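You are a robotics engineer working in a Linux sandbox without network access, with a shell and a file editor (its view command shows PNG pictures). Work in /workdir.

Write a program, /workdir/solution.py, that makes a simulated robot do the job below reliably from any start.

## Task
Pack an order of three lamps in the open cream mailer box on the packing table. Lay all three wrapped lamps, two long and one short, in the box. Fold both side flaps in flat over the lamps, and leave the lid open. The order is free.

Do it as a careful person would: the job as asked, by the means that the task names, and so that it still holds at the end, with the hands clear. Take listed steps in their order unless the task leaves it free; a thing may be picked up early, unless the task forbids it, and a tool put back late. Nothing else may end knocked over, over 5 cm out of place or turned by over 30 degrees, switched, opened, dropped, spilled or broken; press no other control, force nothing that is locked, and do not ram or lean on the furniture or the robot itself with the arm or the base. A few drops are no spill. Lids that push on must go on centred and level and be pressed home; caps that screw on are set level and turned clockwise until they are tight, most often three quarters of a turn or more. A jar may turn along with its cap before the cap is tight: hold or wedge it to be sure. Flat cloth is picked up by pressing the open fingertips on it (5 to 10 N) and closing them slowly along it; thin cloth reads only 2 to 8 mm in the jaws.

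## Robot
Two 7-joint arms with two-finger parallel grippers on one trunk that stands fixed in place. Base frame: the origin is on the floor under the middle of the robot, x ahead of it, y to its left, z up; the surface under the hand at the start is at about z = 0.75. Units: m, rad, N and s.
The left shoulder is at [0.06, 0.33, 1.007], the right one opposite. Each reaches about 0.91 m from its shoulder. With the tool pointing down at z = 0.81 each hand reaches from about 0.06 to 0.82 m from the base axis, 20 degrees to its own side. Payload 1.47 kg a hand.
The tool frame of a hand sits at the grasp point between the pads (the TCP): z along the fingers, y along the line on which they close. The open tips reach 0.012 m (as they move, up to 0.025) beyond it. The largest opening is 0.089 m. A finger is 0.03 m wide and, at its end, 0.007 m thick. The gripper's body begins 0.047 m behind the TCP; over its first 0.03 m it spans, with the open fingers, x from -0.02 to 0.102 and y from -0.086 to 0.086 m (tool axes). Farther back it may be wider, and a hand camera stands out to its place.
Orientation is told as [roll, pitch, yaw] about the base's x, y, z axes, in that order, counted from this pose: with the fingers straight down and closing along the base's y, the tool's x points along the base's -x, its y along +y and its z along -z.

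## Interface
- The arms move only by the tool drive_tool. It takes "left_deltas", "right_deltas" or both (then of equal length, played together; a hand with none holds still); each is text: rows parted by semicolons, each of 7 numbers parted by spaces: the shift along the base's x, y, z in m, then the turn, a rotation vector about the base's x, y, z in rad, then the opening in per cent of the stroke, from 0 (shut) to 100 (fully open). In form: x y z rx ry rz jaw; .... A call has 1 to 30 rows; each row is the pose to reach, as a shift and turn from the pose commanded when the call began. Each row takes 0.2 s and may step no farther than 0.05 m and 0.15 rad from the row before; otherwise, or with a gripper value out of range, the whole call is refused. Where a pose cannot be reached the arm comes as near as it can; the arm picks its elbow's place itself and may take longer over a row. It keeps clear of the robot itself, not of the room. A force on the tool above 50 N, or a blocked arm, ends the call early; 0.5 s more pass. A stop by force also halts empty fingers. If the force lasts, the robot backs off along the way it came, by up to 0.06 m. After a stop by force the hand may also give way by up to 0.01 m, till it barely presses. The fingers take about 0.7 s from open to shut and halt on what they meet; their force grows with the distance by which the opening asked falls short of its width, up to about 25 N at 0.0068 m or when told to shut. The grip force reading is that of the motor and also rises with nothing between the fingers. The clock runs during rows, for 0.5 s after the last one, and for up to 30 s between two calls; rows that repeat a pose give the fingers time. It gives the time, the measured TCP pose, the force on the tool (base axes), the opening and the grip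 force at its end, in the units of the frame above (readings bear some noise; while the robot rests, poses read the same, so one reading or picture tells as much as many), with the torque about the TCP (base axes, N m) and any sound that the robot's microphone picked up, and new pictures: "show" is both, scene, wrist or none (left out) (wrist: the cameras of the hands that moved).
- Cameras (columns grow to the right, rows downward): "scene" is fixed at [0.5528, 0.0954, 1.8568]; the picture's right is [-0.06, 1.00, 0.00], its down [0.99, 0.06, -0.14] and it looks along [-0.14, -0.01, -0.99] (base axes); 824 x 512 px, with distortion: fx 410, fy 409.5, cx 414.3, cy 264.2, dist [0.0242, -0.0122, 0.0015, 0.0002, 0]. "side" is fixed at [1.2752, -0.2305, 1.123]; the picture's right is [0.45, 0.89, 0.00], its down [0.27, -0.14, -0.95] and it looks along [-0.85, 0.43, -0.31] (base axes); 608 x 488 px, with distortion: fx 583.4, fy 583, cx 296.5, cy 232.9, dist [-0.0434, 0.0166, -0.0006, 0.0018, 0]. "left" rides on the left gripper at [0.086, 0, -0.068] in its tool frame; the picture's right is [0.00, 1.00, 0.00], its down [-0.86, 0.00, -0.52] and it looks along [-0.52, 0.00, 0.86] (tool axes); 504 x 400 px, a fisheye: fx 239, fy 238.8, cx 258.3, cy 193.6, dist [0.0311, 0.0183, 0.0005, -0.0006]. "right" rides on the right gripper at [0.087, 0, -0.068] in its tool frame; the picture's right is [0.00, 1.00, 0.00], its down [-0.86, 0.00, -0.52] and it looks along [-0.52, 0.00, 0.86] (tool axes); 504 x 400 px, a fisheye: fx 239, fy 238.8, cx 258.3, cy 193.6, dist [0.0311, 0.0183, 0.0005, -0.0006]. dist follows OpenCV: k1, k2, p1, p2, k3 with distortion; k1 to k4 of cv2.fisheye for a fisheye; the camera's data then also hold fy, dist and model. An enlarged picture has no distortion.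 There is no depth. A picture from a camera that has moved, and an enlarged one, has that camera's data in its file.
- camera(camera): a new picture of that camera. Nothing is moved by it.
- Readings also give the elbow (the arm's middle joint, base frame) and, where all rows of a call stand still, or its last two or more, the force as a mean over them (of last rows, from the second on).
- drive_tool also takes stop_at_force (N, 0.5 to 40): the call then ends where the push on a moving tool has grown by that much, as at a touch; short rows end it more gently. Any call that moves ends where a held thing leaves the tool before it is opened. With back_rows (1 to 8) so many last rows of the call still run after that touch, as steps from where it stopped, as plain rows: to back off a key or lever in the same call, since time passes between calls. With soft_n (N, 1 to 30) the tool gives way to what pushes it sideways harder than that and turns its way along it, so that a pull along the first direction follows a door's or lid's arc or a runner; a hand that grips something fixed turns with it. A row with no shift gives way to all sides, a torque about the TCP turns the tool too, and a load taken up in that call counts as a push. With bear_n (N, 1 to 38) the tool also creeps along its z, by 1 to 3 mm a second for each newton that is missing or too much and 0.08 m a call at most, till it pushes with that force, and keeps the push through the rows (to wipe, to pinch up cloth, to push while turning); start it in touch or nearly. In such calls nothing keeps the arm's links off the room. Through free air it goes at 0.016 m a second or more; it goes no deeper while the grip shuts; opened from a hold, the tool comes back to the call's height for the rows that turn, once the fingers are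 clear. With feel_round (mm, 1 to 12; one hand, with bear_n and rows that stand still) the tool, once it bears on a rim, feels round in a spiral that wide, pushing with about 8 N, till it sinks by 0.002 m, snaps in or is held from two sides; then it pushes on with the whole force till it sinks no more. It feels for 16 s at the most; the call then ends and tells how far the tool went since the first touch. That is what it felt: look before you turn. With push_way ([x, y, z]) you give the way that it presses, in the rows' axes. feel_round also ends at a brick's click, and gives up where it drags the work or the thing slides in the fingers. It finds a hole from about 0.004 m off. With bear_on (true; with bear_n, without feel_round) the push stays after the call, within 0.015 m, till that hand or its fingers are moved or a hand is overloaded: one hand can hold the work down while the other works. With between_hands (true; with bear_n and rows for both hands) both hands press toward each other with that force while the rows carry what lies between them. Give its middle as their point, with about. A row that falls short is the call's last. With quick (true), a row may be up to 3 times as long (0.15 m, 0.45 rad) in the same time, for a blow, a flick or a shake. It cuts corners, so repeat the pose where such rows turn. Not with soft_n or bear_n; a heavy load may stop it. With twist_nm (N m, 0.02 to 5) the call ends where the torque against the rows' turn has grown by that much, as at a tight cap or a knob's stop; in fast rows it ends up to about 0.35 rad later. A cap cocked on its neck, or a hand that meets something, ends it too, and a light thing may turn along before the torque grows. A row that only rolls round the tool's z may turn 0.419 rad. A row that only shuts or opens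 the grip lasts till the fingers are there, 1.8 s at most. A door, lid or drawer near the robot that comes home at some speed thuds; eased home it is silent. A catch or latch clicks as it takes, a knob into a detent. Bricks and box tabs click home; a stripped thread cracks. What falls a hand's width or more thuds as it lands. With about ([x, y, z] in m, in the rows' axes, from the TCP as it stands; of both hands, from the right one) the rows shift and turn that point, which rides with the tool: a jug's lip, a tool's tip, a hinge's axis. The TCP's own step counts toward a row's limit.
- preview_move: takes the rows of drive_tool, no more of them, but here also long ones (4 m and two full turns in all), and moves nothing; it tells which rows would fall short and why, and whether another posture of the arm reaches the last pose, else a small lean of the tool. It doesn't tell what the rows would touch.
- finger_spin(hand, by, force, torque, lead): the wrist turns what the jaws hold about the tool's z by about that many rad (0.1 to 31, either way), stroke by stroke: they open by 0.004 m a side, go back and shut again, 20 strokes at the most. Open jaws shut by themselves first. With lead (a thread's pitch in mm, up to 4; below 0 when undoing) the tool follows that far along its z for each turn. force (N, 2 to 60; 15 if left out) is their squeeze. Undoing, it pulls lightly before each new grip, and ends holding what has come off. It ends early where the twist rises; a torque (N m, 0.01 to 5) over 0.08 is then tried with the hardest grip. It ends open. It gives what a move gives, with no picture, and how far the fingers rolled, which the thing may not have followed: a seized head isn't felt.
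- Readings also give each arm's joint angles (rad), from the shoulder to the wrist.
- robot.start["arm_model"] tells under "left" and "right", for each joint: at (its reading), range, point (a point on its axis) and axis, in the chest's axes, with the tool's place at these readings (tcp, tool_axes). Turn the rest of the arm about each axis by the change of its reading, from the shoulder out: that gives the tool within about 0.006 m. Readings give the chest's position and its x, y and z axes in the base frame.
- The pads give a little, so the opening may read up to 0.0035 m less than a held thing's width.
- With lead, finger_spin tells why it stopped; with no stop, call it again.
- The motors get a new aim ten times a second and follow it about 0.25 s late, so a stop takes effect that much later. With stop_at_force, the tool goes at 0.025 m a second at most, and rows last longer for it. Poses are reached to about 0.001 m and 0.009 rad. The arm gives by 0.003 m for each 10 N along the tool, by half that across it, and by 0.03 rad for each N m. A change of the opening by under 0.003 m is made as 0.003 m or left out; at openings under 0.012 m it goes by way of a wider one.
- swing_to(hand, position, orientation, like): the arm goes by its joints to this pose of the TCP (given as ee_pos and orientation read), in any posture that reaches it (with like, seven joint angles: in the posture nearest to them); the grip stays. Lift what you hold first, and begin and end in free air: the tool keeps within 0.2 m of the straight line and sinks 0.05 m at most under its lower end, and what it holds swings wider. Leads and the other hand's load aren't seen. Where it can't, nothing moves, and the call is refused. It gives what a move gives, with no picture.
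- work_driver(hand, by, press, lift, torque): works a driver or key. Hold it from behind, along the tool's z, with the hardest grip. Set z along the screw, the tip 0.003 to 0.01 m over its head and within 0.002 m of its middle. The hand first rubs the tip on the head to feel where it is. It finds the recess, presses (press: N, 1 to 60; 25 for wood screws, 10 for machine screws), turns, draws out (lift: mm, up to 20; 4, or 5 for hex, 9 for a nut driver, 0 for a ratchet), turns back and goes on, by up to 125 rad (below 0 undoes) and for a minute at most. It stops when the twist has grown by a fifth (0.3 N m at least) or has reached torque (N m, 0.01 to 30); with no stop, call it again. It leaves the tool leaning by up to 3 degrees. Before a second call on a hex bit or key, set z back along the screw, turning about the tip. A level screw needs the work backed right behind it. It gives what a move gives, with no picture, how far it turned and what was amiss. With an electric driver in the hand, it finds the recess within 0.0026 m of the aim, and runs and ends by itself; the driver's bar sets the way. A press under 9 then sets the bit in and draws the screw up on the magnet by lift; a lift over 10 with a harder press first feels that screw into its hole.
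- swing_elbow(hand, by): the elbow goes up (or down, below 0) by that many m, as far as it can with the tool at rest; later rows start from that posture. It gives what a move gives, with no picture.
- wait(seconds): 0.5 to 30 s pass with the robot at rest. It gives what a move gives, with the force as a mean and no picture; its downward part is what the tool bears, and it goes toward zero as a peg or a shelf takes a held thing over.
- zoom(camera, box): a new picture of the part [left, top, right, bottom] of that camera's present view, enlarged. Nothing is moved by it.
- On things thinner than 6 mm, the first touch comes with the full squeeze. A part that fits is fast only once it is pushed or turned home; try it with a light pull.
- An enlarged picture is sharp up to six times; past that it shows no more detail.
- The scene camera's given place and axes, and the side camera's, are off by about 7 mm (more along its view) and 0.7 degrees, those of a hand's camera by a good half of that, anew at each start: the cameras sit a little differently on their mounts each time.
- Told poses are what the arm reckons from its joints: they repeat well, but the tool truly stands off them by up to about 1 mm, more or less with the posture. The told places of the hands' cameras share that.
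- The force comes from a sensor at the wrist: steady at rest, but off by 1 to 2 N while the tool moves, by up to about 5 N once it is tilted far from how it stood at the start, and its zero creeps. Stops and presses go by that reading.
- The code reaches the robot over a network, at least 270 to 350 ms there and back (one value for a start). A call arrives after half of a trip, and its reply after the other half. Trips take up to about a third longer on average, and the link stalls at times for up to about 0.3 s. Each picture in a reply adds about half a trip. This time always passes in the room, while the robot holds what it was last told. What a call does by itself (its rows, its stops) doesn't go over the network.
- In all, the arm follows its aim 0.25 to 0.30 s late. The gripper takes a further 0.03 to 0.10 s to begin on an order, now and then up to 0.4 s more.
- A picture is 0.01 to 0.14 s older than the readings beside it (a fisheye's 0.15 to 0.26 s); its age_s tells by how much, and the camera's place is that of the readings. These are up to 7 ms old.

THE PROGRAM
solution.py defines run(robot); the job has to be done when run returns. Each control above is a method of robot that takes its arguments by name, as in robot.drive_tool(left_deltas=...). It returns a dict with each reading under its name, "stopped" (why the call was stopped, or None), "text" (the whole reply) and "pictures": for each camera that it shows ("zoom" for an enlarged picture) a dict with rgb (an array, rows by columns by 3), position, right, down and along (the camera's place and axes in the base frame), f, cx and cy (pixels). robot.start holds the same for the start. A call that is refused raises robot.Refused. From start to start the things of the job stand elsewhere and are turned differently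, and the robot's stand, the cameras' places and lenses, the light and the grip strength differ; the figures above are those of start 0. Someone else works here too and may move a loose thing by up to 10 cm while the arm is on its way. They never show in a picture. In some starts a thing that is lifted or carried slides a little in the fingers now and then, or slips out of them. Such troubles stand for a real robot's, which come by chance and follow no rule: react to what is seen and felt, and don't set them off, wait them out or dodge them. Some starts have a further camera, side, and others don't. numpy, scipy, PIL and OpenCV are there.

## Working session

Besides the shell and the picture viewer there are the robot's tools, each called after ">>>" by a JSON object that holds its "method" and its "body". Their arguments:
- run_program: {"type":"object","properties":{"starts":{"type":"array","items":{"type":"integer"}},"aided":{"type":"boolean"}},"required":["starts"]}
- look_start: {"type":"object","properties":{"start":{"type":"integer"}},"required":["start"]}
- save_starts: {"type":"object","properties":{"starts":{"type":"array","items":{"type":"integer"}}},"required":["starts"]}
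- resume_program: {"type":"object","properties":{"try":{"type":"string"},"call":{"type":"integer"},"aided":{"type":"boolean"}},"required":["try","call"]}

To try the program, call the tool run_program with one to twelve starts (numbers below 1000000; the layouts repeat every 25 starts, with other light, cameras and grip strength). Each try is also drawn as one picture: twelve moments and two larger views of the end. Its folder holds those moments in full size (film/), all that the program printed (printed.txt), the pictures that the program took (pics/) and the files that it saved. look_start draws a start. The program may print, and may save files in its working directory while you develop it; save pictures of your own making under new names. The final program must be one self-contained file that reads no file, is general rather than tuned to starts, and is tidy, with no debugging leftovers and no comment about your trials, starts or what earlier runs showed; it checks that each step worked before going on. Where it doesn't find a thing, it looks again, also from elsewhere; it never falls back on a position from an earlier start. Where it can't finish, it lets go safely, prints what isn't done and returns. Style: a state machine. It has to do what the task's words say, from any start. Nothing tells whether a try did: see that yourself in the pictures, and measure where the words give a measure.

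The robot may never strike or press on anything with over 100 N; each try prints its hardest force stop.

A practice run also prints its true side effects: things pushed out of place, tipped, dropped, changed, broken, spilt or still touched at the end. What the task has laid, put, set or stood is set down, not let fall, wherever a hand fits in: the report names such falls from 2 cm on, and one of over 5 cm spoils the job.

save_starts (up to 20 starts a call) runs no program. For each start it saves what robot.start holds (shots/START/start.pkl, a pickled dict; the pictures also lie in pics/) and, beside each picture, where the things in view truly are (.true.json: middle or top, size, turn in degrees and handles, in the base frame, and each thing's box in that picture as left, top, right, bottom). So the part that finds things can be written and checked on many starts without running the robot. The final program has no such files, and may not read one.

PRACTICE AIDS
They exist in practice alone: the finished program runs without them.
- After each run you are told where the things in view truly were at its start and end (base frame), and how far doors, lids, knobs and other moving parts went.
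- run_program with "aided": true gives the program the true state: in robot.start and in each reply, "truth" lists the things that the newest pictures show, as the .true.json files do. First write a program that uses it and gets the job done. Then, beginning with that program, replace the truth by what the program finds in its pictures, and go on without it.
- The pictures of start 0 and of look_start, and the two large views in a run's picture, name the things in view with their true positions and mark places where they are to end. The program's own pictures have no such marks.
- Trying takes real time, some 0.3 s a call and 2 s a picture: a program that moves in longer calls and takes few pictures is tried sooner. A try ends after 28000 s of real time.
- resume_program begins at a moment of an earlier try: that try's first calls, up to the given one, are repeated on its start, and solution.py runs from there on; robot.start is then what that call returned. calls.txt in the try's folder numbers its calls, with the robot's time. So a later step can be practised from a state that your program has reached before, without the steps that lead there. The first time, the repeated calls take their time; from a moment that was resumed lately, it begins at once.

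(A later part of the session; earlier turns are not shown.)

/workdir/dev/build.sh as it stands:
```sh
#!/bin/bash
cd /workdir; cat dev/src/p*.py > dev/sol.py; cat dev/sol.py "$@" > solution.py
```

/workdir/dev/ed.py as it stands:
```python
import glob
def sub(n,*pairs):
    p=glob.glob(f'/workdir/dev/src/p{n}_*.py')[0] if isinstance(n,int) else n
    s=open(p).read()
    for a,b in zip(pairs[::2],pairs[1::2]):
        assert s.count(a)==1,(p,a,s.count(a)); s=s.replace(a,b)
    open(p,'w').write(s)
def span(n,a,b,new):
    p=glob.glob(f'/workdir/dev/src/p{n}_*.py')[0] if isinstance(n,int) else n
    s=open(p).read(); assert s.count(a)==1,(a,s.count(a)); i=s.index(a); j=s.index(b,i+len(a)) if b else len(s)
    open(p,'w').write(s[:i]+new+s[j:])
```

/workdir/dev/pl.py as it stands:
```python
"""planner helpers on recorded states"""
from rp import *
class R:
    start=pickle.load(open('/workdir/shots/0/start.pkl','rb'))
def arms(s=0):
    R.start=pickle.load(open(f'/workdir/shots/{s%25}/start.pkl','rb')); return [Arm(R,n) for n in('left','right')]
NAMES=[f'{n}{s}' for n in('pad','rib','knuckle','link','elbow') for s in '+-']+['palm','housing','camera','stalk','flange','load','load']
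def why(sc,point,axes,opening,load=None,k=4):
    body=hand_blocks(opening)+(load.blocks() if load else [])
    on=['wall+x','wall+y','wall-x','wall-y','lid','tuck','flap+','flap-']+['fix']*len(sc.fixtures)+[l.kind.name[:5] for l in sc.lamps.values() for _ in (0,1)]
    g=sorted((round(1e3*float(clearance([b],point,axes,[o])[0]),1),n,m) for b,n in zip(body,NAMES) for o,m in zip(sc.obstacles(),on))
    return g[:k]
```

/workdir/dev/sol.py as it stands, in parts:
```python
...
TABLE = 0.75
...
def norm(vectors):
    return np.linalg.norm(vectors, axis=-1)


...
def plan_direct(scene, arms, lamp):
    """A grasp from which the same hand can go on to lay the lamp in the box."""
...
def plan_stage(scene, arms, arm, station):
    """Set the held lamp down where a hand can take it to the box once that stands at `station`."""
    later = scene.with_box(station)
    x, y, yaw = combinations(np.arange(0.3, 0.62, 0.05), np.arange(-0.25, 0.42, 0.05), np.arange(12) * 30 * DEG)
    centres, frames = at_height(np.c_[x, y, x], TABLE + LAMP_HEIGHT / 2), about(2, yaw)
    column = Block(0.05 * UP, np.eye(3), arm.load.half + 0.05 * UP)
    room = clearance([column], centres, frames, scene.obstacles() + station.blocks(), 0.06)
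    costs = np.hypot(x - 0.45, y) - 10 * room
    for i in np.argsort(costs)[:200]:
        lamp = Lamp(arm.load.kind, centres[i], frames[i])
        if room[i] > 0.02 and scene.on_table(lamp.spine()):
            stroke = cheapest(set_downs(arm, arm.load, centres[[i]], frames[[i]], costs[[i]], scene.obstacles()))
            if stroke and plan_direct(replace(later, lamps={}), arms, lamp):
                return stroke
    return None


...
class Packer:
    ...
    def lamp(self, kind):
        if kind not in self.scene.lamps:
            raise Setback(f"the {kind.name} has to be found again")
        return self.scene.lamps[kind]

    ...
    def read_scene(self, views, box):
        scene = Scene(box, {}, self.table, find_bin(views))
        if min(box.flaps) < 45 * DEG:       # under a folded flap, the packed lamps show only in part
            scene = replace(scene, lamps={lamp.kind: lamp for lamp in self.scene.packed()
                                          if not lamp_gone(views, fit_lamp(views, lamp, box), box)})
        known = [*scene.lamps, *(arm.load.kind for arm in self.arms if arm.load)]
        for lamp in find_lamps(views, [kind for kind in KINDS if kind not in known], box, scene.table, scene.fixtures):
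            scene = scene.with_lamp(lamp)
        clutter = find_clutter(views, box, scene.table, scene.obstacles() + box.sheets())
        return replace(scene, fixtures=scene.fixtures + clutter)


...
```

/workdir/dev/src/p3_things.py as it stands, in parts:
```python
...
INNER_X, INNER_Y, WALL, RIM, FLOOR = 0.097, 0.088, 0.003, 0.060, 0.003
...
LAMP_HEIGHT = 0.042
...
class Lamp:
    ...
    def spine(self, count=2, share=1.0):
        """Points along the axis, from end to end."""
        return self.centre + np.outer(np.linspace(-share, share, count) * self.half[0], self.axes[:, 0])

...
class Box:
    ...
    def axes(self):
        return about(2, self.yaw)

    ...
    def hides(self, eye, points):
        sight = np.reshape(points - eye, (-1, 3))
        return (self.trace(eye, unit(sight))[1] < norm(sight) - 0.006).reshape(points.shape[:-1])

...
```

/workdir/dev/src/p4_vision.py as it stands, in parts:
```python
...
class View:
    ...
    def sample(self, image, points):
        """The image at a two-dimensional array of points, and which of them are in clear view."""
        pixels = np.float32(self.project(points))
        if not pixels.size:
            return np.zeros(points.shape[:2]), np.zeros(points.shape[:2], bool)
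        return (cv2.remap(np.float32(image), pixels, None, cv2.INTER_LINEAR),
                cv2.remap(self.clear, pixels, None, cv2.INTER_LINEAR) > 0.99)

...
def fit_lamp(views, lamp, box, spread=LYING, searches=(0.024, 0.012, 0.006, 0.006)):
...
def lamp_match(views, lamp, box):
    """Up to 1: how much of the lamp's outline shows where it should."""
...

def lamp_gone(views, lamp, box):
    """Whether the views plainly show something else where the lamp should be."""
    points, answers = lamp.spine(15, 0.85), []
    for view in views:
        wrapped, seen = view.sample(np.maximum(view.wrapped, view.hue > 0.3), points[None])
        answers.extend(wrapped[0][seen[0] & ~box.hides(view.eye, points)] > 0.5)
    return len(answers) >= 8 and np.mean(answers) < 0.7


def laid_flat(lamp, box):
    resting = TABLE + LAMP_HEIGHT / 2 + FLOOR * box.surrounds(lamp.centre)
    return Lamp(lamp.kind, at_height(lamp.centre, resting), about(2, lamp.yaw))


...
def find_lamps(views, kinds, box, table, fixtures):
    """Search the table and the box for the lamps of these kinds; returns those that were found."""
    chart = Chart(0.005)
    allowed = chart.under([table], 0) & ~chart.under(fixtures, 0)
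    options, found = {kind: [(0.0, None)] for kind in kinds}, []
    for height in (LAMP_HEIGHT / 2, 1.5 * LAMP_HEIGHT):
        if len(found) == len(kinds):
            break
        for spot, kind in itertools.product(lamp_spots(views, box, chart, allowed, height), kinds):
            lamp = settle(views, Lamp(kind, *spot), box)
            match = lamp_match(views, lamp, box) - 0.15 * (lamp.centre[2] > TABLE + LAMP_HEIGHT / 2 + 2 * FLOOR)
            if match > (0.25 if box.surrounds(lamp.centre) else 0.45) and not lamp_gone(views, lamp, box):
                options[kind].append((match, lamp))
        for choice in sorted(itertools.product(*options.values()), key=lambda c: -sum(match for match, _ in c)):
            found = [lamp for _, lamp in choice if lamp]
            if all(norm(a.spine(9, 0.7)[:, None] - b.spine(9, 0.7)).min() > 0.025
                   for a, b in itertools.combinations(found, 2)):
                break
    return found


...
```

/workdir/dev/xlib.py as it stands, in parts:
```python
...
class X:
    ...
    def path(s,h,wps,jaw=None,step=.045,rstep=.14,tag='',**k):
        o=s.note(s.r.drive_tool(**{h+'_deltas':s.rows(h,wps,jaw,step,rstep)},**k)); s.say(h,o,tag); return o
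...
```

View /workdir/dev/m.png

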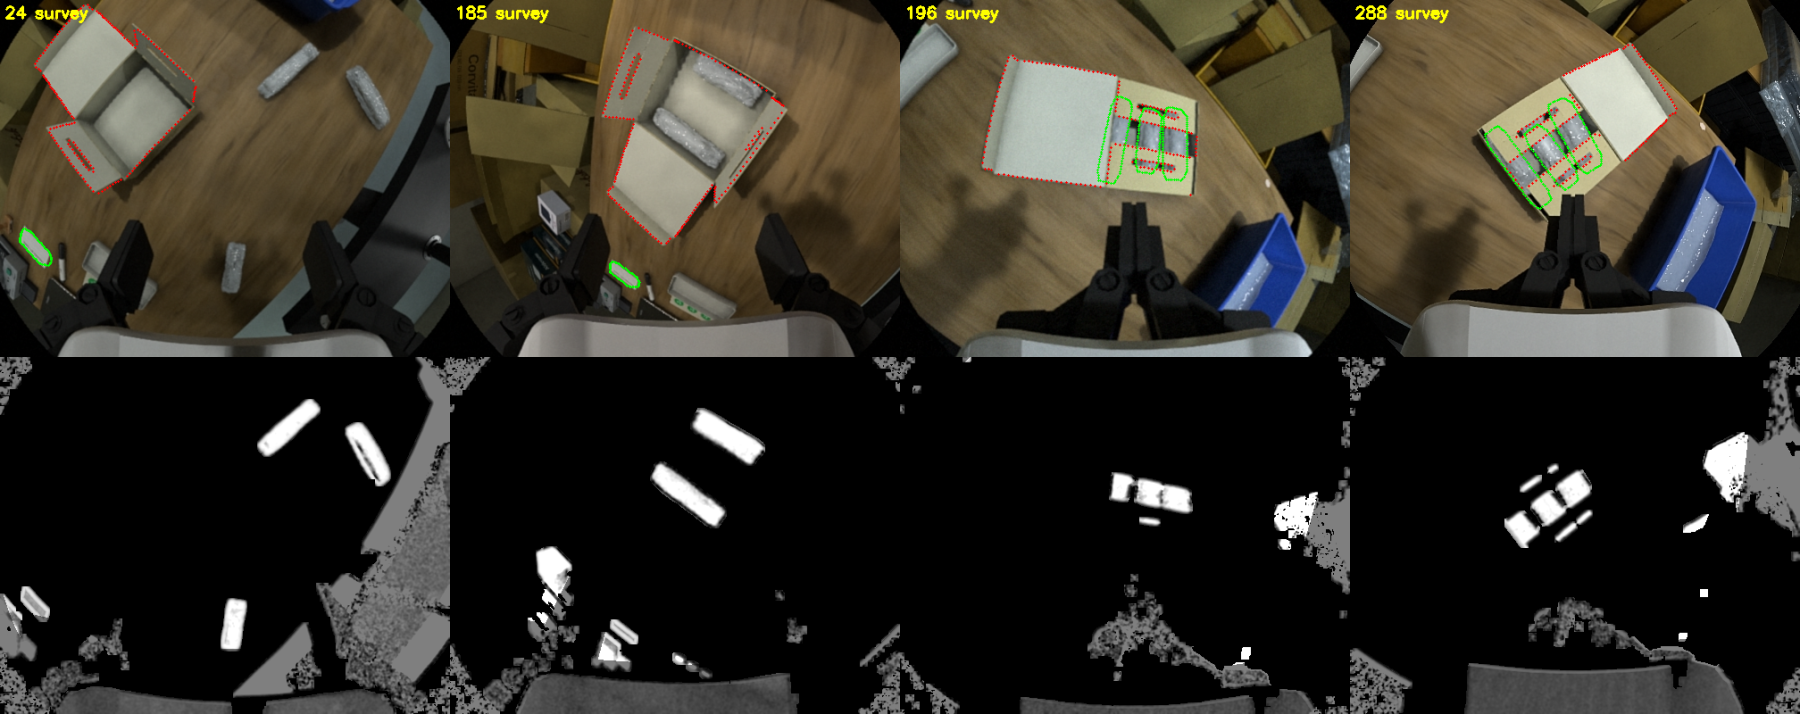

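```bash
cd /workdir && python - <<'E'
import sys; sys.path.insert(0,'/workdir/dev')
from ed import *
span(4,'def lamp_gone(','def laid_flat','''def lamp_gone(views, lamp, box, least=0.7):
    """Whether the views plainly show something else where the lamp should be."""
    points, answers = lamp.spine(15, 0.85) + np.outer([0, -0.01, 0.01], lamp.axes[:, 1])[:, None], []
    for view in views:
        wrapped, seen = view.sample(np.maximum(view.wrapped, view.hue > 0.3), points)
        answers.extend(wrapped.max(axis=0)[seen[0] & ~box.hides(view.eye, points[0])] > 0.5)
    return len(answers) >= 8 and np.mean(answers) < least


''')
sub(4,'''            match = lamp_match(views, lamp, box) - 0.15 * (lamp.centre[2] > TABLE + LAMP_HEIGHT / 2 + 2 * FLOOR)
''','''            raised = lamp.centre[2] > TABLE + LAMP_HEIGHT / 2 + 2 * FLOOR
            remote = max(0.0, norm(lamp.centre[:2] - [0.45, 0]) - 0.5)      # far off, a white label looks much alike
            match = lamp_match(views, lamp, box) - 0.15 * raised - 1.5 * remote
''')
sub(6,'lamp_gone(views, fit_lamp(views, lamp, box), box)','lamp_gone(views, lamp, box, least=0.3)')
sub(5,'''            if stroke and plan_direct(replace(later, lamps={}), arms, lamp):''','''            if stroke and (not arms or plan_direct(replace(later, lamps={}), arms, lamp)):''',
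'where a hand can take it','where one of `arms` can take it')
E
bash dev/build.sh dev/dbg.py; export OMP_NUM_THREADS=1 OPENBLAS_NUM_THREADS=1; python dev/sv.py  016_start13:2 016_start12:3,4,5 016_start15:9 015_start9:3 2>&1 | cut -c1-200; python dev/t5.py 2>&1 | cut -c1-90 | grep -v '^[0-9]* \[0 0 0\]'
```

```text
016_start13:2 T[ 29 -50] box[-2  2  0] m0.96 thick:0.83 thin :0.85 short:0.70 fix2  9s
016_start12:3 T[ 24 -44] box[-1  2  0] m0.93 thick:0.24 short:0.34 thin [-9  4  0 -1]:0.32 fix3  8s
016_start12:4 T[ 24 -44] box[0 0 0] m0.93 short:0.56 thin [-9  2  0 -1]:0.47 thick[-16  62   0  -5]:0.46 fix2  9s
016_start12:5 T[ 24 -44] box[-1  2  0] m0.93 short:0.30 thin [-9  4  0 -1]:0.35 thick[63 10 36 85]:0.61 fix2  8s
016_start15:9 T[ 24 -49] box[1 1 0] m0.90 thin [-19 -62   3  69]:0.33 short[33 63  0  2]:0.42 thick:0.63 fix3  8s
015_start9:3 T[ 24 -49] box[1 2 0] m0.95 thin :0.85 short:0.69 fix3  12s
1 [-10  -4   0] [] 4.0s | ['r p10 r0 c1.1', 'l p20 r0 c2.5', 'l p20 r0 c2.4'] fold ['l p10
4 [-12   2   0] [] 5.4s | ['l p20 r0 c1.6', 'l p30 r0 c4.0', 'l p10 r0 c2.7'] fold ['l p0 
5 [0 8 0] [] 0.9s | ['l p10 r0 c0.7', 'l p10 r0 c0.8', 'l p10 r0 c0.7'] fold ['l p0 r0 c0.
7 [ 4  0 23] [] 2.1s | ['l p20 r0 c1.3', 'l p20 r0 c1.4', 'l p20 r0 c1.1'] fold ['l p20 r0
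8 [4 2 0] [] 0.9s | ['l p10 r0 c0.7', 'l p10 r0 c0.7', 'l p20 r0 c1.4'] fold ['l p10 r-0 c
9 [-4 -4  0] [] 2.7s | ['l p20 r0 c0.9', 'l p20 r0 c6.5', 'l p20 r0 c0.9'] fold ['r p50 r0
10 [-10   4   0] [] 2.7s | ['l p20 r0 c0.9', 'l p20 r0 c1.8', 'l p20 r0 c0.9'] fold ['l p0
12 [-4  2  0] [] 0.5s | ['l p20 r0 c0.9', 'l p20 r0 c0.9', 'l p20 r0 c0.9'] fold ['l p40 r
13 [-6  0  0] [] 0.8s | ['l p10 r0 c0.8', 'l p10 r0 c0.8', 'l p10 r0 c0.8'] fold ['l p0 r0
22 [2 2 0] [] 0.2s | ['l p20 r0 c0.9', 'l p20 r0 c0.9', 'l p20 r0 c0.9'] fold ['l p40 r-0 
23 [-2  2  0] [] 0.3s | ['l p10 r0 c0.8', 'l p10 r0 c0.8', 'l p10 r0 c0.8'] fold ['l p10 r
24 [-2  0  0] [] 0.4s | ['l p10 r0 c0.7', 'l p10 r0 c0.7', 'l p10 r0 c0.7'] fold ['l p50 r
```

>>> {"method": "run_program", "body": {"starts": [0,1,13,14,17,18,19,20], "aided": true}}

```text
start 0: the program ran to its end; ended at 330 s after 152 calls; force stops 0; side effects: none; picture: runs/017_start0/film.png
truly, at the start (base frame, m): long wrapped lamp middle [0.404, -0.033, 0.771], turned 39.0 degrees; mailer box top [0.751, 0.201, 0.753], turned -163.0 degrees; long wrapped lamp middle [0.242, -0.014, 0.771], turned -140.0 degrees; short wrapped lamp middle [0.404, 0.234, 0.771], turned -168.0 degrees; mailer box right flap middle [0.644, 0.166, 0.843], turned to 110.0 degrees (shut 0.0, open 180.0); mailer box left flap middle [0.859, 0.232, 0.843], turned to 110.0 degrees (shut 0.0, open 180.0); blue bin middle [0.65, -0.332, 0.815], turned -96.0 degrees; white weighing tray middle [0.545, 0.558, 0.762], turned -90.0 degrees; large bubble wrap sheet middle [0.661, -0.334, 0.774], its own corners [[0.535, -0.223, 0.793], [0.506, -0.414, 0.786], [0.799, -0.444, 0.789], [0.809, -0.252, 0.789]], 89% lying open; small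 bubble wrap sheet middle [0.649, -0.333, 0.755], its own corners [[0.512, -0.235, 0.755], [0.497, -0.406, 0.755], [0.786, -0.432, 0.755], [0.801, -0.26, 0.755]], 100% lying open; small bubble wrap sheet middle [0.657, -0.332, 0.76], its own corners [[0.522, -0.231, 0.76], [0.504, -0.402, 0.76], [0.792, -0.433, 0.76], [0.81, -0.262, 0.76]], 100% lying open; small bubble wrap sheet middle [0.667, -0.334, 0.765], its own corners [[0.531, -0.235, 0.765], [0.515, -0.406, 0.765], [0.803, -0.433, 0.764], [0.82, -0.262, 0.765]], 100% lying open; mailer box tuck flap middle [0.832, -0.06, 0.824], turned to 68.0 degrees (shut 90.0, open 0.0); mailer box middle [0.751, 0.201, 0.78], turned -163.0 degrees; mailer box lid middle [0.804, 0.029, 0.81], turned to 180.9 degrees (shut 0.0, open 180.0); green pass sticker middle [0.5, 0.651, 0.751], turned -90.0 degrees
truly, at the end (base frame, m): long wrapped lamp middle [0.736, 0.267, 0.774], turned 104.0 degrees; mailer box top [0.751, 0.2, 0.753], turned -163.0 degrees; long wrapped lamp middle [0.776, 0.143, 0.774], turned -70.0 degrees; short wrapped lamp middle [0.752, 0.207, 0.774], turned -75.0 degrees; mailer box right flap middle [0.692, 0.18, 0.808], turned to -0.0 degrees (shut 0.0, open 180.0); mailer box left flap middle [0.812, 0.217, 0.808], turned to -0.0 degrees (shut 0.0, open 180.0); white weighing tray middle [0.545, 0.558, 0.762], turned -90.0 degrees; green pass sticker middle [0.5, 0.651, 0.751], turned -90.0 degrees; green pass sticker middle [0.55, 0.655, 0.751], turned -80.0 degrees; sticker sheet middle [0.55, 0.655, 0.75], turned -86.0 degrees
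truly, parts that move: mailer box right flap turns from 0 (shut) to 180 (open) degrees: 110 at the start, -0 to 110.1 on the way, -0 at the end; mailer box left flap turns from 0 (shut) to 180 (open) degrees: 110 at the start, -0 to 110.1 on the way, -0 at the end; mailer box tuck flap turns from 90 (shut) to 0 (open) degrees: 68 at the start, 67.9 to 68 on the way, 67.9 at the end; mailer box lid turns from 0 (shut) to 180 (open) degrees: 180.9 at the start, 180.9 to 182 on the way, 182 at the end; parcel scale tare button slides from 0 (shut) to 2 (open) mm: -0 at the start, -0 to -0 on the way, -0 at the end
All three lamps lie in the box, both side flaps are folded in, and the lid is open.

start 1: the program ran to its end; ended at 1292 s after 566 calls; force stops 0; side effects: none; picture: runs/017_start1/film.png
truly, at the start (base frame, m): long wrapped lamp middle [0.335, -0.101, 0.771], turned -156.0 degrees; mailer box top [0.827, 0.004, 0.753], turned 86.0 degrees; long wrapped lamp middle [0.345, -0.271, 0.771], turned 92.0 degrees; short wrapped lamp middle [0.478, 0.189, 0.771], turned 65.0 degrees; mailer box right flap middle [0.832, 0.117, 0.843], turned to 110.0 degrees (shut 0.0, open 180.0); mailer box left flap middle [0.817, -0.108, 0.843], turned to 110.0 degrees (shut 0.0, open 180.0); mailer box tuck flap middle [0.554, 0.023, 0.824], turned to 68.0 degrees (shut 90.0, open 0.0); mailer box lid middle [0.647, 0.017, 0.81], turned to 180.9 degrees (shut 0.0, open 180.0)
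truly, at the end (base frame, m): long wrapped lamp middle [0.335, -0.101, 0.771], turned -156.0 degrees; mailer box top [0.825, 0.002, 0.753], turned 86.0 degrees; long wrapped lamp middle [0.826, 0.0, 0.774], turned -4.0 degrees; short wrapped lamp middle [0.478, 0.189, 0.771], turned 65.0 degrees; mailer box right flap middle [0.83, 0.116, 0.843], turned to 112.5 degrees (shut 0.0, open 180.0); mailer box left flap middle [0.815, -0.11, 0.843], turned to 110.1 degrees (shut 0.0, open 180.0); green pass sticker middle [0.55, 0.651, 0.751], turned -90.0 degrees; white weighing tray middle [0.595, 0.558, 0.762], turned -90.0 degrees
truly, parts that move: mailer box right flap turns from 0 (shut) to 180 (open) degrees: 110 at the start, 110 to 112.5 on the way, 112.5 at the end; mailer box left flap turns from 0 (shut) to 180 (open) degrees: 110 at the start, 110 to 110.1 on the way, 110.1 at the end; mailer box tuck flap turns from 90 (shut) to 0 (open) degrees: 68 at the start, 68 to 68 on the way, 68 at the end; mailer box lid turns from 0 (shut) to 180 (open) degrees: 180.9 at the start, 180.9 to 181.7 on the way, 181.7 at the end
nudge: the plan keeps changing
nudge: the plan keeps changing
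nudge: the plan keeps changing
nudge: the plan keeps changing
nudge: the plan keeps changing
nudge: the plan keeps changing
nudge: the plan keeps changing
nudge: the plan keeps changing
nudge: the plan keeps changing
nudge: the plan keeps changing
nudge: the plan keeps changing
nudge: the plan keeps changing
nudge: the plan keeps changing
nudge: the plan keeps changing
Not done: the thin long lamp is not in the box; the short lamp is not in the box; the side flaps are not both folded in.

start 13: the program ran to its end; ended at 508 s after 222 calls; force stops 0; side effects: none; picture: runs/017_start13/film.png
truly, at the start (base frame, m): long wrapped lamp middle [0.589, -0.079, 0.771], turned -12.0 degrees; mailer box top [0.8, 0.188, 0.753], turned -101.0 degrees; long wrapped lamp middle [0.405, -0.155, 0.771], turned -111.0 degrees; short wrapped lamp middle [0.433, 0.348, 0.771], turned -153.0 degrees; mailer box right flap middle [0.781, 0.077, 0.843], turned to 110.0 degrees (shut 0.0, open 180.0); mailer box left flap middle [0.824, 0.298, 0.843], turned to 110.0 degrees (shut 0.0, open 180.0)
truly, at the end (base frame, m): long wrapped lamp middle [0.74, 0.198, 0.774], turned 172.0 degrees; mailer box top [0.803, 0.187, 0.753], turned -101.0 degrees; long wrapped lamp middle [0.859, 0.172, 0.774], turned 159.0 degrees; short wrapped lamp middle [0.798, 0.203, 0.774], turned -13.0 degrees; mailer box right flap middle [0.794, 0.125, 0.808], turned to -0.0 degrees (shut 0.0, open 180.0); mailer box left flap middle [0.818, 0.248, 0.808], turned to -0.0 degrees (shut 0.0, open 180.0)
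truly, parts that move: mailer box right flap turns from 0 (shut) to 180 (open) degrees: 110 at the start, -0 to 111.6 on the way, -0 at the end; mailer box left flap turns from 0 (shut) to 180 (open) degrees: 110 at the start, -0 to 110.1 on the way, -0 at the end; mailer box lid turns from 0 (shut) to 180 (open) degrees: 180.9 at the start, 180.9 to 183.3 on the way, 183.3 at the end; mailer box tuck flap turns from 90 (shut) to 0 (open) degrees: 68 at the start, 67.9 to 68 on the way, 67.9 at the end
pick: stopped in row 1 (left hand): the held thing left the tool; the commanded pose is now the measured one
All three lamps lie in the box, both side flaps are folded in, and the lid is open.

start 14: the program ran to its end; ended at 412 s after 181 calls; force stops 0; side effects: none; picture: runs/017_start14/film.png
truly, at the start (base frame, m): long wrapped lamp middle [0.323, -0.03, 0.771], turned -46.0 degrees; mailer box top [0.763, 0.06, 0.753], turned 128.0 degrees; long wrapped lamp middle [0.301, -0.376, 0.771], turned -54.0 degrees; short wrapped lamp middle [0.304, 0.244, 0.771], turned -51.0 degrees; mailer box right flap middle [0.691, 0.147, 0.843], turned to 110.0 degrees (shut 0.0, open 180.0); mailer box left flap middle [0.831, -0.03, 0.843], turned to 110.0 degrees (shut 0.0, open 180.0); mailer box tuck flap middle [0.549, -0.111, 0.824], turned to 68.0 degrees (shut 90.0, open 0.0); mailer box lid middle [0.622, -0.052, 0.81], turned to 180.9 degrees (shut 0.0, open 180.0)
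truly, at the end (base frame, m): long wrapped lamp middle [0.817, 0.093, 0.774], turned 32.0 degrees; mailer box top [0.763, 0.06, 0.753], turned 129.0 degrees; long wrapped lamp middle [0.76, 0.068, 0.774], turned 38.0 degrees; short wrapped lamp middle [0.715, 0.015, 0.774], turned 40.0 degrees; mailer box right flap middle [0.721, 0.108, 0.808], turned to -0.0 degrees (shut 0.0, open 180.0); mailer box left flap middle [0.8, 0.009, 0.808], turned to -0.0 degrees (shut 0.0, open 180.0); green pass sticker middle [0.55, 0.601, 0.751], turned -90.0 degrees; white weighing tray middle [0.595, 0.508, 0.762], turned -90.0 degrees; parcel scale tare button middle [0.537, 0.741, 0.769], slid to -0.0 (shut 0.0, open 0.002); green pass sticker middle [0.6, 0.605, 0.751], turned -80.0 degrees; sticker sheet middle [0.6, 0.605, 0.75], turned -86.0 degrees
truly, parts that move: mailer box right flap turns from 0 (shut) to 180 (open) degrees: 110 at the start, -0 to 110.1 on the way, -0 at the end; mailer box left flap turns from 0 (shut) to 180 (open) degrees: 110 at the start, -0 to 110.1 on the way, -0 at the end; mailer box tuck flap turns from 90 (shut) to 0 (open) degrees: 68 at the start, 67.9 to 68 on the way, 67.9 at the end; mailer box lid turns from 0 (shut) to 180 (open) degrees: 180.9 at the start, 180.9 to 182.2 on the way, 182.2 at the end; parcel scale tare button slides from 0 (shut) to 2 (open) mm: -0 at the start, -0 to -0 on the way, -0 at the end
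All three lamps lie in the box, both side flaps are folded in, and the lid is open.

start 17: the program ran to its end; ended at 342 s after 152 calls; force stops 0; side effects: none; picture: runs/017_start17/film.png
truly, at the start (base frame, m): long wrapped lamp middle [0.297, 0.225, 0.771], turned 172.0 degrees; mailer box top [0.674, 0.125, 0.753], turned -68.0 degrees; long wrapped lamp middle [0.319, -0.257, 0.771], turned -160.0 degrees; short wrapped lamp middle [0.437, 0.331, 0.771], turned 66.0 degrees; mailer box right flap middle [0.718, 0.021, 0.843], turned to 110.0 degrees (shut 0.0, open 180.0); mailer box left flap middle [0.634, 0.23, 0.843], turned to 110.0 degrees (shut 0.0, open 180.0); blue bin middle [0.649, -0.282, 0.815], turned -96.0 degrees; large bubble wrap sheet middle [0.661, -0.284, 0.774], its own corners [[0.535, -0.173, 0.793], [0.506, -0.364, 0.786], [0.799, -0.394, 0.789], [0.809, -0.202, 0.789]], 89% lying open; mailer box middle [0.674, 0.125, 0.78], turned -68.0 degrees; small bubble wrap sheet middle [0.657, -0.282, 0.76], its own corners [[0.522, -0.181, 0.76], [0.504, -0.352, 0.76], [0.792, -0.383, 0.76], [0.81, -0.212, 0.76]], 100% lying open; white weighing tray middle [0.545, 0.608, 0.762], turned -90.0 degrees; small bubble wrap sheet middle [0.649, -0.283, 0.755], its own corners [[0.512, -0.185, 0.755], [0.497, -0.356, 0.755], [0.786, -0.382, 0.755], [0.801, -0.211, 0.755]], 100% lying open; small bubble wrap sheet middle [0.667, -0.284, 0.765], its own corners [[0.531, -0.185, 0.765], [0.515, -0.356, 0.765], [0.803, -0.384, 0.764], [0.82, -0.212, 0.765]], 100% lying open; green pass sticker middle [0.5, 0.701, 0.751], turned -90.0 degrees
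truly, at the end (base frame, m): long wrapped lamp middle [0.614, 0.101, 0.774], turned -161.0 degrees; mailer box top [0.676, 0.125, 0.753], turned -68.0 degrees; long wrapped lamp middle [0.734, 0.144, 0.774], turned -165.0 degrees; short wrapped lamp middle [0.668, 0.134, 0.774], turned 21.0 degrees; mailer box right flap middle [0.701, 0.068, 0.808], turned to -0.0 degrees (shut 0.0, open 180.0); mailer box left flap middle [0.654, 0.185, 0.808], turned to -0.0 degrees (shut 0.0, open 180.0); white weighing tray middle [0.545, 0.608, 0.762], turned -90.0 degrees; sticker sheet middle [0.55, 0.705, 0.75], turned -86.0 degrees
truly, parts that move: mailer box right flap turns from 0 (shut) to 180 (open) degrees: 110 at the start, -0 to 110.1 on the way, -0 at the end; mailer box left flap turns from 0 (shut) to 180 (open) degrees: 110 at the start, -0 to 110.1 on the way, -0 at the end; mailer box lid turns from 0 (shut) to 180 (open) degrees: 180.9 at the start, 180.9 to 182.2 on the way, 182.2 at the end; mailer box tuck flap turns from 90 (shut) to 0 (open) degrees: 68 at the start, 67.9 to 68 on the way, 67.9 at the end
All three lamps lie in the box, both side flaps are folded in, and the lid is open.

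start 18: the program ran to its end; ended at 360 s after 160 calls; force stops 0; side effects: none; picture: runs/017_start18/film.png
truly, at the start (base frame, m): long wrapped lamp middle [0.449, 0.081, 0.771], turned -13.0 degrees; mailer box top [0.697, -0.032, 0.753], turned 24.0 degrees; long wrapped lamp middle [0.312, -0.399, 0.771], turned 128.0 degrees; short wrapped lamp middle [0.425, 0.292, 0.771], turned 53.0 degrees; mailer box right flap middle [0.799, 0.016, 0.843], turned to 110.0 degrees (shut 0.0, open 180.0); mailer box left flap middle [0.593, -0.076, 0.843], turned to 110.0 degrees (shut 0.0, open 180.0); mailer box tuck flap middle [0.585, 0.217, 0.824], turned to 68.0 degrees (shut 90.0, open 0.0); blue bin middle [0.649, -0.332, 0.815], turned -96.0 degrees; mailer box lid middle [0.624, 0.132, 0.81], turned to 180.9 degrees (shut 0.0, open 180.0); large bubble wrap sheet middle [0.661, -0.334, 0.774], its own corners [[0.535, -0.223, 0.793], [0.506, -0.414, 0.786], [0.799, -0.444, 0.789], [0.809, -0.252, 0.789]], 89% lying open; small bubble wrap sheet middle [0.649, -0.333, 0.755], its own corners [[0.512, -0.235, 0.755], [0.497, -0.406, 0.755], [0.786, -0.432, 0.755], [0.801, -0.261, 0.755]], 100% lying open; small bubble wrap sheet middle [0.657, -0.332, 0.76], its own corners [[0.522, -0.231, 0.76], [0.504, -0.402, 0.76], [0.792, -0.433, 0.76], [0.81, -0.262, 0.76]], 100% lying open; small bubble wrap sheet middle [0.667, -0.334, 0.765], its own corners [[0.531, -0.235, 0.765], [0.515, -0.406, 0.765], [0.803, -0.434, 0.764], [0.82, -0.262, 0.765]], 100% lying open; mailer box middle [0.697, -0.032, 0.78], turned 24.0 degrees
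truly, at the end (base frame, m): long wrapped lamp middle [0.699, -0.03, 0.774], turned -68.0 degrees; mailer box top [0.697, -0.032, 0.753], turned 24.0 degrees; long wrapped lamp middle [0.727, -0.088, 0.774], turned 116.0 degrees; short wrapped lamp middle [0.661, 0.024, 0.774], turned 113.0 degrees; mailer box right flap middle [0.754, -0.005, 0.808], turned to -0.0 degrees (shut 0.0, open 180.0); mailer box left flap middle [0.639, -0.056, 0.808], turned to -0.0 degrees (shut 0.0, open 180.0); white weighing tray middle [0.545, 0.558, 0.762], turned -90.0 degrees; sticker sheet middle [0.55, 0.655, 0.75], turned -86.0 degrees
truly, parts that move: mailer box right flap turns from 0 (shut) to 180 (open) degrees: 110 at the start, -0 to 110.1 on the way, -0 at the end; mailer box left flap turns from 0 (shut) to 180 (open) degrees: 110 at the start, -0 to 110.1 on the way, -0 at the end; mailer box tuck flap turns from 90 (shut) to 0 (open) degrees: 68 at the start, 67.9 to 68 on the way, 67.9 at the end; mailer box lid turns from 0 (shut) to 180 (open) degrees: 180.9 at the start, 180.9 to 182 on the way, 182 at the end; parcel scale tare button slides from 0 (shut) to 2 (open) mm: -0 at the start, -0 to -0 on the way, -0 at the end
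All three lamps lie in the box, both side flaps are folded in, and the lid is open.

start 19: the program ran to its end; ended at 1080 s after 504 calls; force stops 0; side effects: none; picture: runs/017_start19/film.png
truly, at the start (base frame, m): long wrapped lamp middle [0.394, -0.057, 0.771], turned 97.0 degrees; mailer box top [0.796, 0.095, 0.753], turned 128.0 degrees; long wrapped lamp middle [0.358, -0.147, 0.771], turned 103.0 degrees; short wrapped lamp middle [0.425, 0.037, 0.771], turned 113.0 degrees; mailer box right flap middle [0.725, 0.182, 0.843], turned to 110.0 degrees (shut 0.0, open 180.0); mailer box left flap middle [0.863, 0.004, 0.843], turned to 110.0 degrees (shut 0.0, open 180.0); mailer box tuck flap middle [0.58, -0.074, 0.824], turned to 68.0 degrees (shut 90.0, open 0.0); mailer box lid middle [0.654, -0.016, 0.81], turned to 180.9 degrees (shut 0.0, open 180.0); blue bin middle [0.649, -0.382, 0.815], turned -96.0 degrees; large bubble wrap sheet middle [0.661, -0.384, 0.774], its own corners [[0.535, -0.273, 0.793], [0.506, -0.464, 0.786], [0.799, -0.494, 0.789], [0.809, -0.302, 0.789]], 89% lying open; small bubble wrap sheet middle [0.649, -0.383, 0.755], its own corners [[0.512, -0.285, 0.755], [0.497, -0.456, 0.755], [0.786, -0.482, 0.755], [0.801, -0.311, 0.755]], 100% lying open; small bubble wrap sheet middle [0.657, -0.382, 0.76], its own corners [[0.522, -0.281, 0.76], [0.504, -0.452, 0.76], [0.792, -0.483, 0.76], [0.81, -0.312, 0.76]], 100% lying open; small bubble wrap sheet middle [0.667, -0.384, 0.765], its own corners [[0.531, -0.285, 0.765], [0.515, -0.456, 0.765], [0.803, -0.484, 0.764], [0.82, -0.312, 0.765]], 100% lying open; white weighing tray middle [0.545, 0.508, 0.762], turned -90.0 degrees; mailer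 box middle [0.796, 0.095, 0.78], turned 128.0 degrees
truly, at the end (base frame, m): long wrapped lamp middle [0.394, -0.057, 0.771], turned 97.0 degrees; mailer box top [0.796, 0.095, 0.753], turned 128.0 degrees; long wrapped lamp middle [0.798, 0.09, 0.774], turned 37.0 degrees; short wrapped lamp middle [0.425, 0.037, 0.771], turned 113.0 degrees; mailer box right flap middle [0.725, 0.182, 0.843], turned to 110.0 degrees (shut 0.0, open 180.0); mailer box left flap middle [0.863, 0.004, 0.843], turned to 110.0 degrees (shut 0.0, open 180.0); green pass sticker middle [0.5, 0.601, 0.751], turned -90.0 degrees; white weighing tray middle [0.545, 0.508, 0.762], turned -90.0 degrees; green pass sticker middle [0.55, 0.605, 0.751], turned -80.0 degrees; sticker sheet middle [0.55, 0.605, 0.75], turned -86.0 degrees; parcel scale tare button middle [0.488, 0.74, 0.769], slid to -0.0 (shut 0.0, open 0.002); green pass sticker middle [0.6, 0.608, 0.751], turned -70.0 degrees
truly, parts that move: mailer box right flap turns from 0 (shut) to 180 (open) degrees: 110 at the start, 110 to 110 on the way, 110 at the end; mailer box left flap turns from 0 (shut) to 180 (open) degrees: 110 at the start, 110 to 110 on the way, 110 at the end; mailer box tuck flap turns from 90 (shut) to 0 (open) degrees: 68 at the start, 68 to 68 on the way, 68 at the end; mailer box lid turns from 0 (shut) to 180 (open) degrees: 180.9 at the start, 180.9 to 180.9 on the way, 180.9 at the end; parcel scale tare button slides from 0 (shut) to 2 (open) mm: -0 at the start, -0 to -0 on the way, -0 at the end
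nudge: the plan keeps changing
nudge: the plan keeps changing
nudge: the plan keeps changing
nudge: the plan keeps changing
nudge: the plan keeps changing
nudge: the plan keeps changing
nudge: the plan keeps changing
nudge: the plan keeps changing
nudge: the plan keeps changing
nudge: the plan keeps changing
nudge: the plan keeps changing
nudge: the plan keeps changing
nudge: the plan keeps changing
nudge: the plan keeps changing
Not done: the thin long lamp is not in the box; the short lamp is not in the box; the side flaps are not both folded in.

start 20: the program ran to its end; ended at 342 s after 153 calls; force stops 0; side effects: none; picture: runs/017_start20/film.png
truly, at the start (base frame, m): long wrapped lamp middle [0.371, 0.224, 0.771], turned 114.0 degrees; mailer box top [0.704, 0.132, 0.753], turned 106.0 degrees; long wrapped lamp middle [0.411, -0.311, 0.771], turned 177.0 degrees; short wrapped lamp middle [0.603, 0.375, 0.771], turned -136.0 degrees; mailer box right flap middle [0.671, 0.24, 0.843], turned to 110.0 degrees (shut 0.0, open 180.0); mailer box left flap middle [0.732, 0.023, 0.843], turned to 110.0 degrees (shut 0.0, open 180.0); mailer box tuck flap middle [0.441, 0.057, 0.824], turned to 68.0 degrees (shut 90.0, open 0.0); mailer box lid middle [0.531, 0.083, 0.81], turned to 180.9 degrees (shut 0.0, open 180.0)
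truly, at the end (base frame, m): long wrapped lamp middle [0.64, 0.109, 0.774], turned 15.0 degrees; mailer box top [0.704, 0.132, 0.753], turned 106.0 degrees; long wrapped lamp middle [0.762, 0.14, 0.774], turned -174.0 degrees; short wrapped lamp middle [0.696, 0.129, 0.774], turned 14.0 degrees; mailer box right flap middle [0.685, 0.192, 0.808], turned to -0.0 degrees (shut 0.0, open 180.0); mailer box left flap middle [0.719, 0.071, 0.808], turned to -0.0 degrees (shut 0.0, open 180.0)
truly, parts that move: mailer box right flap turns from 0 (shut) to 180 (open) degrees: 110 at the start, -0 to 110.1 on the way, -0 at the end; mailer box left flap turns from 0 (shut) to 180 (open) degrees: 110 at the start, -0 to 110.1 on the way, -0 at the end; mailer box tuck flap turns from 90 (shut) to 0 (open) degrees: 68 at the start, 67.9 to 68 on the way, 67.9 at the end; mailer box lid turns from 0 (shut) to 180 (open) degrees: 180.9 at the start, 180.9 to 181.9 on the way, 181.9 at the end
All three lamps lie in the box, both side flaps are folded in, and the lid is open.
```

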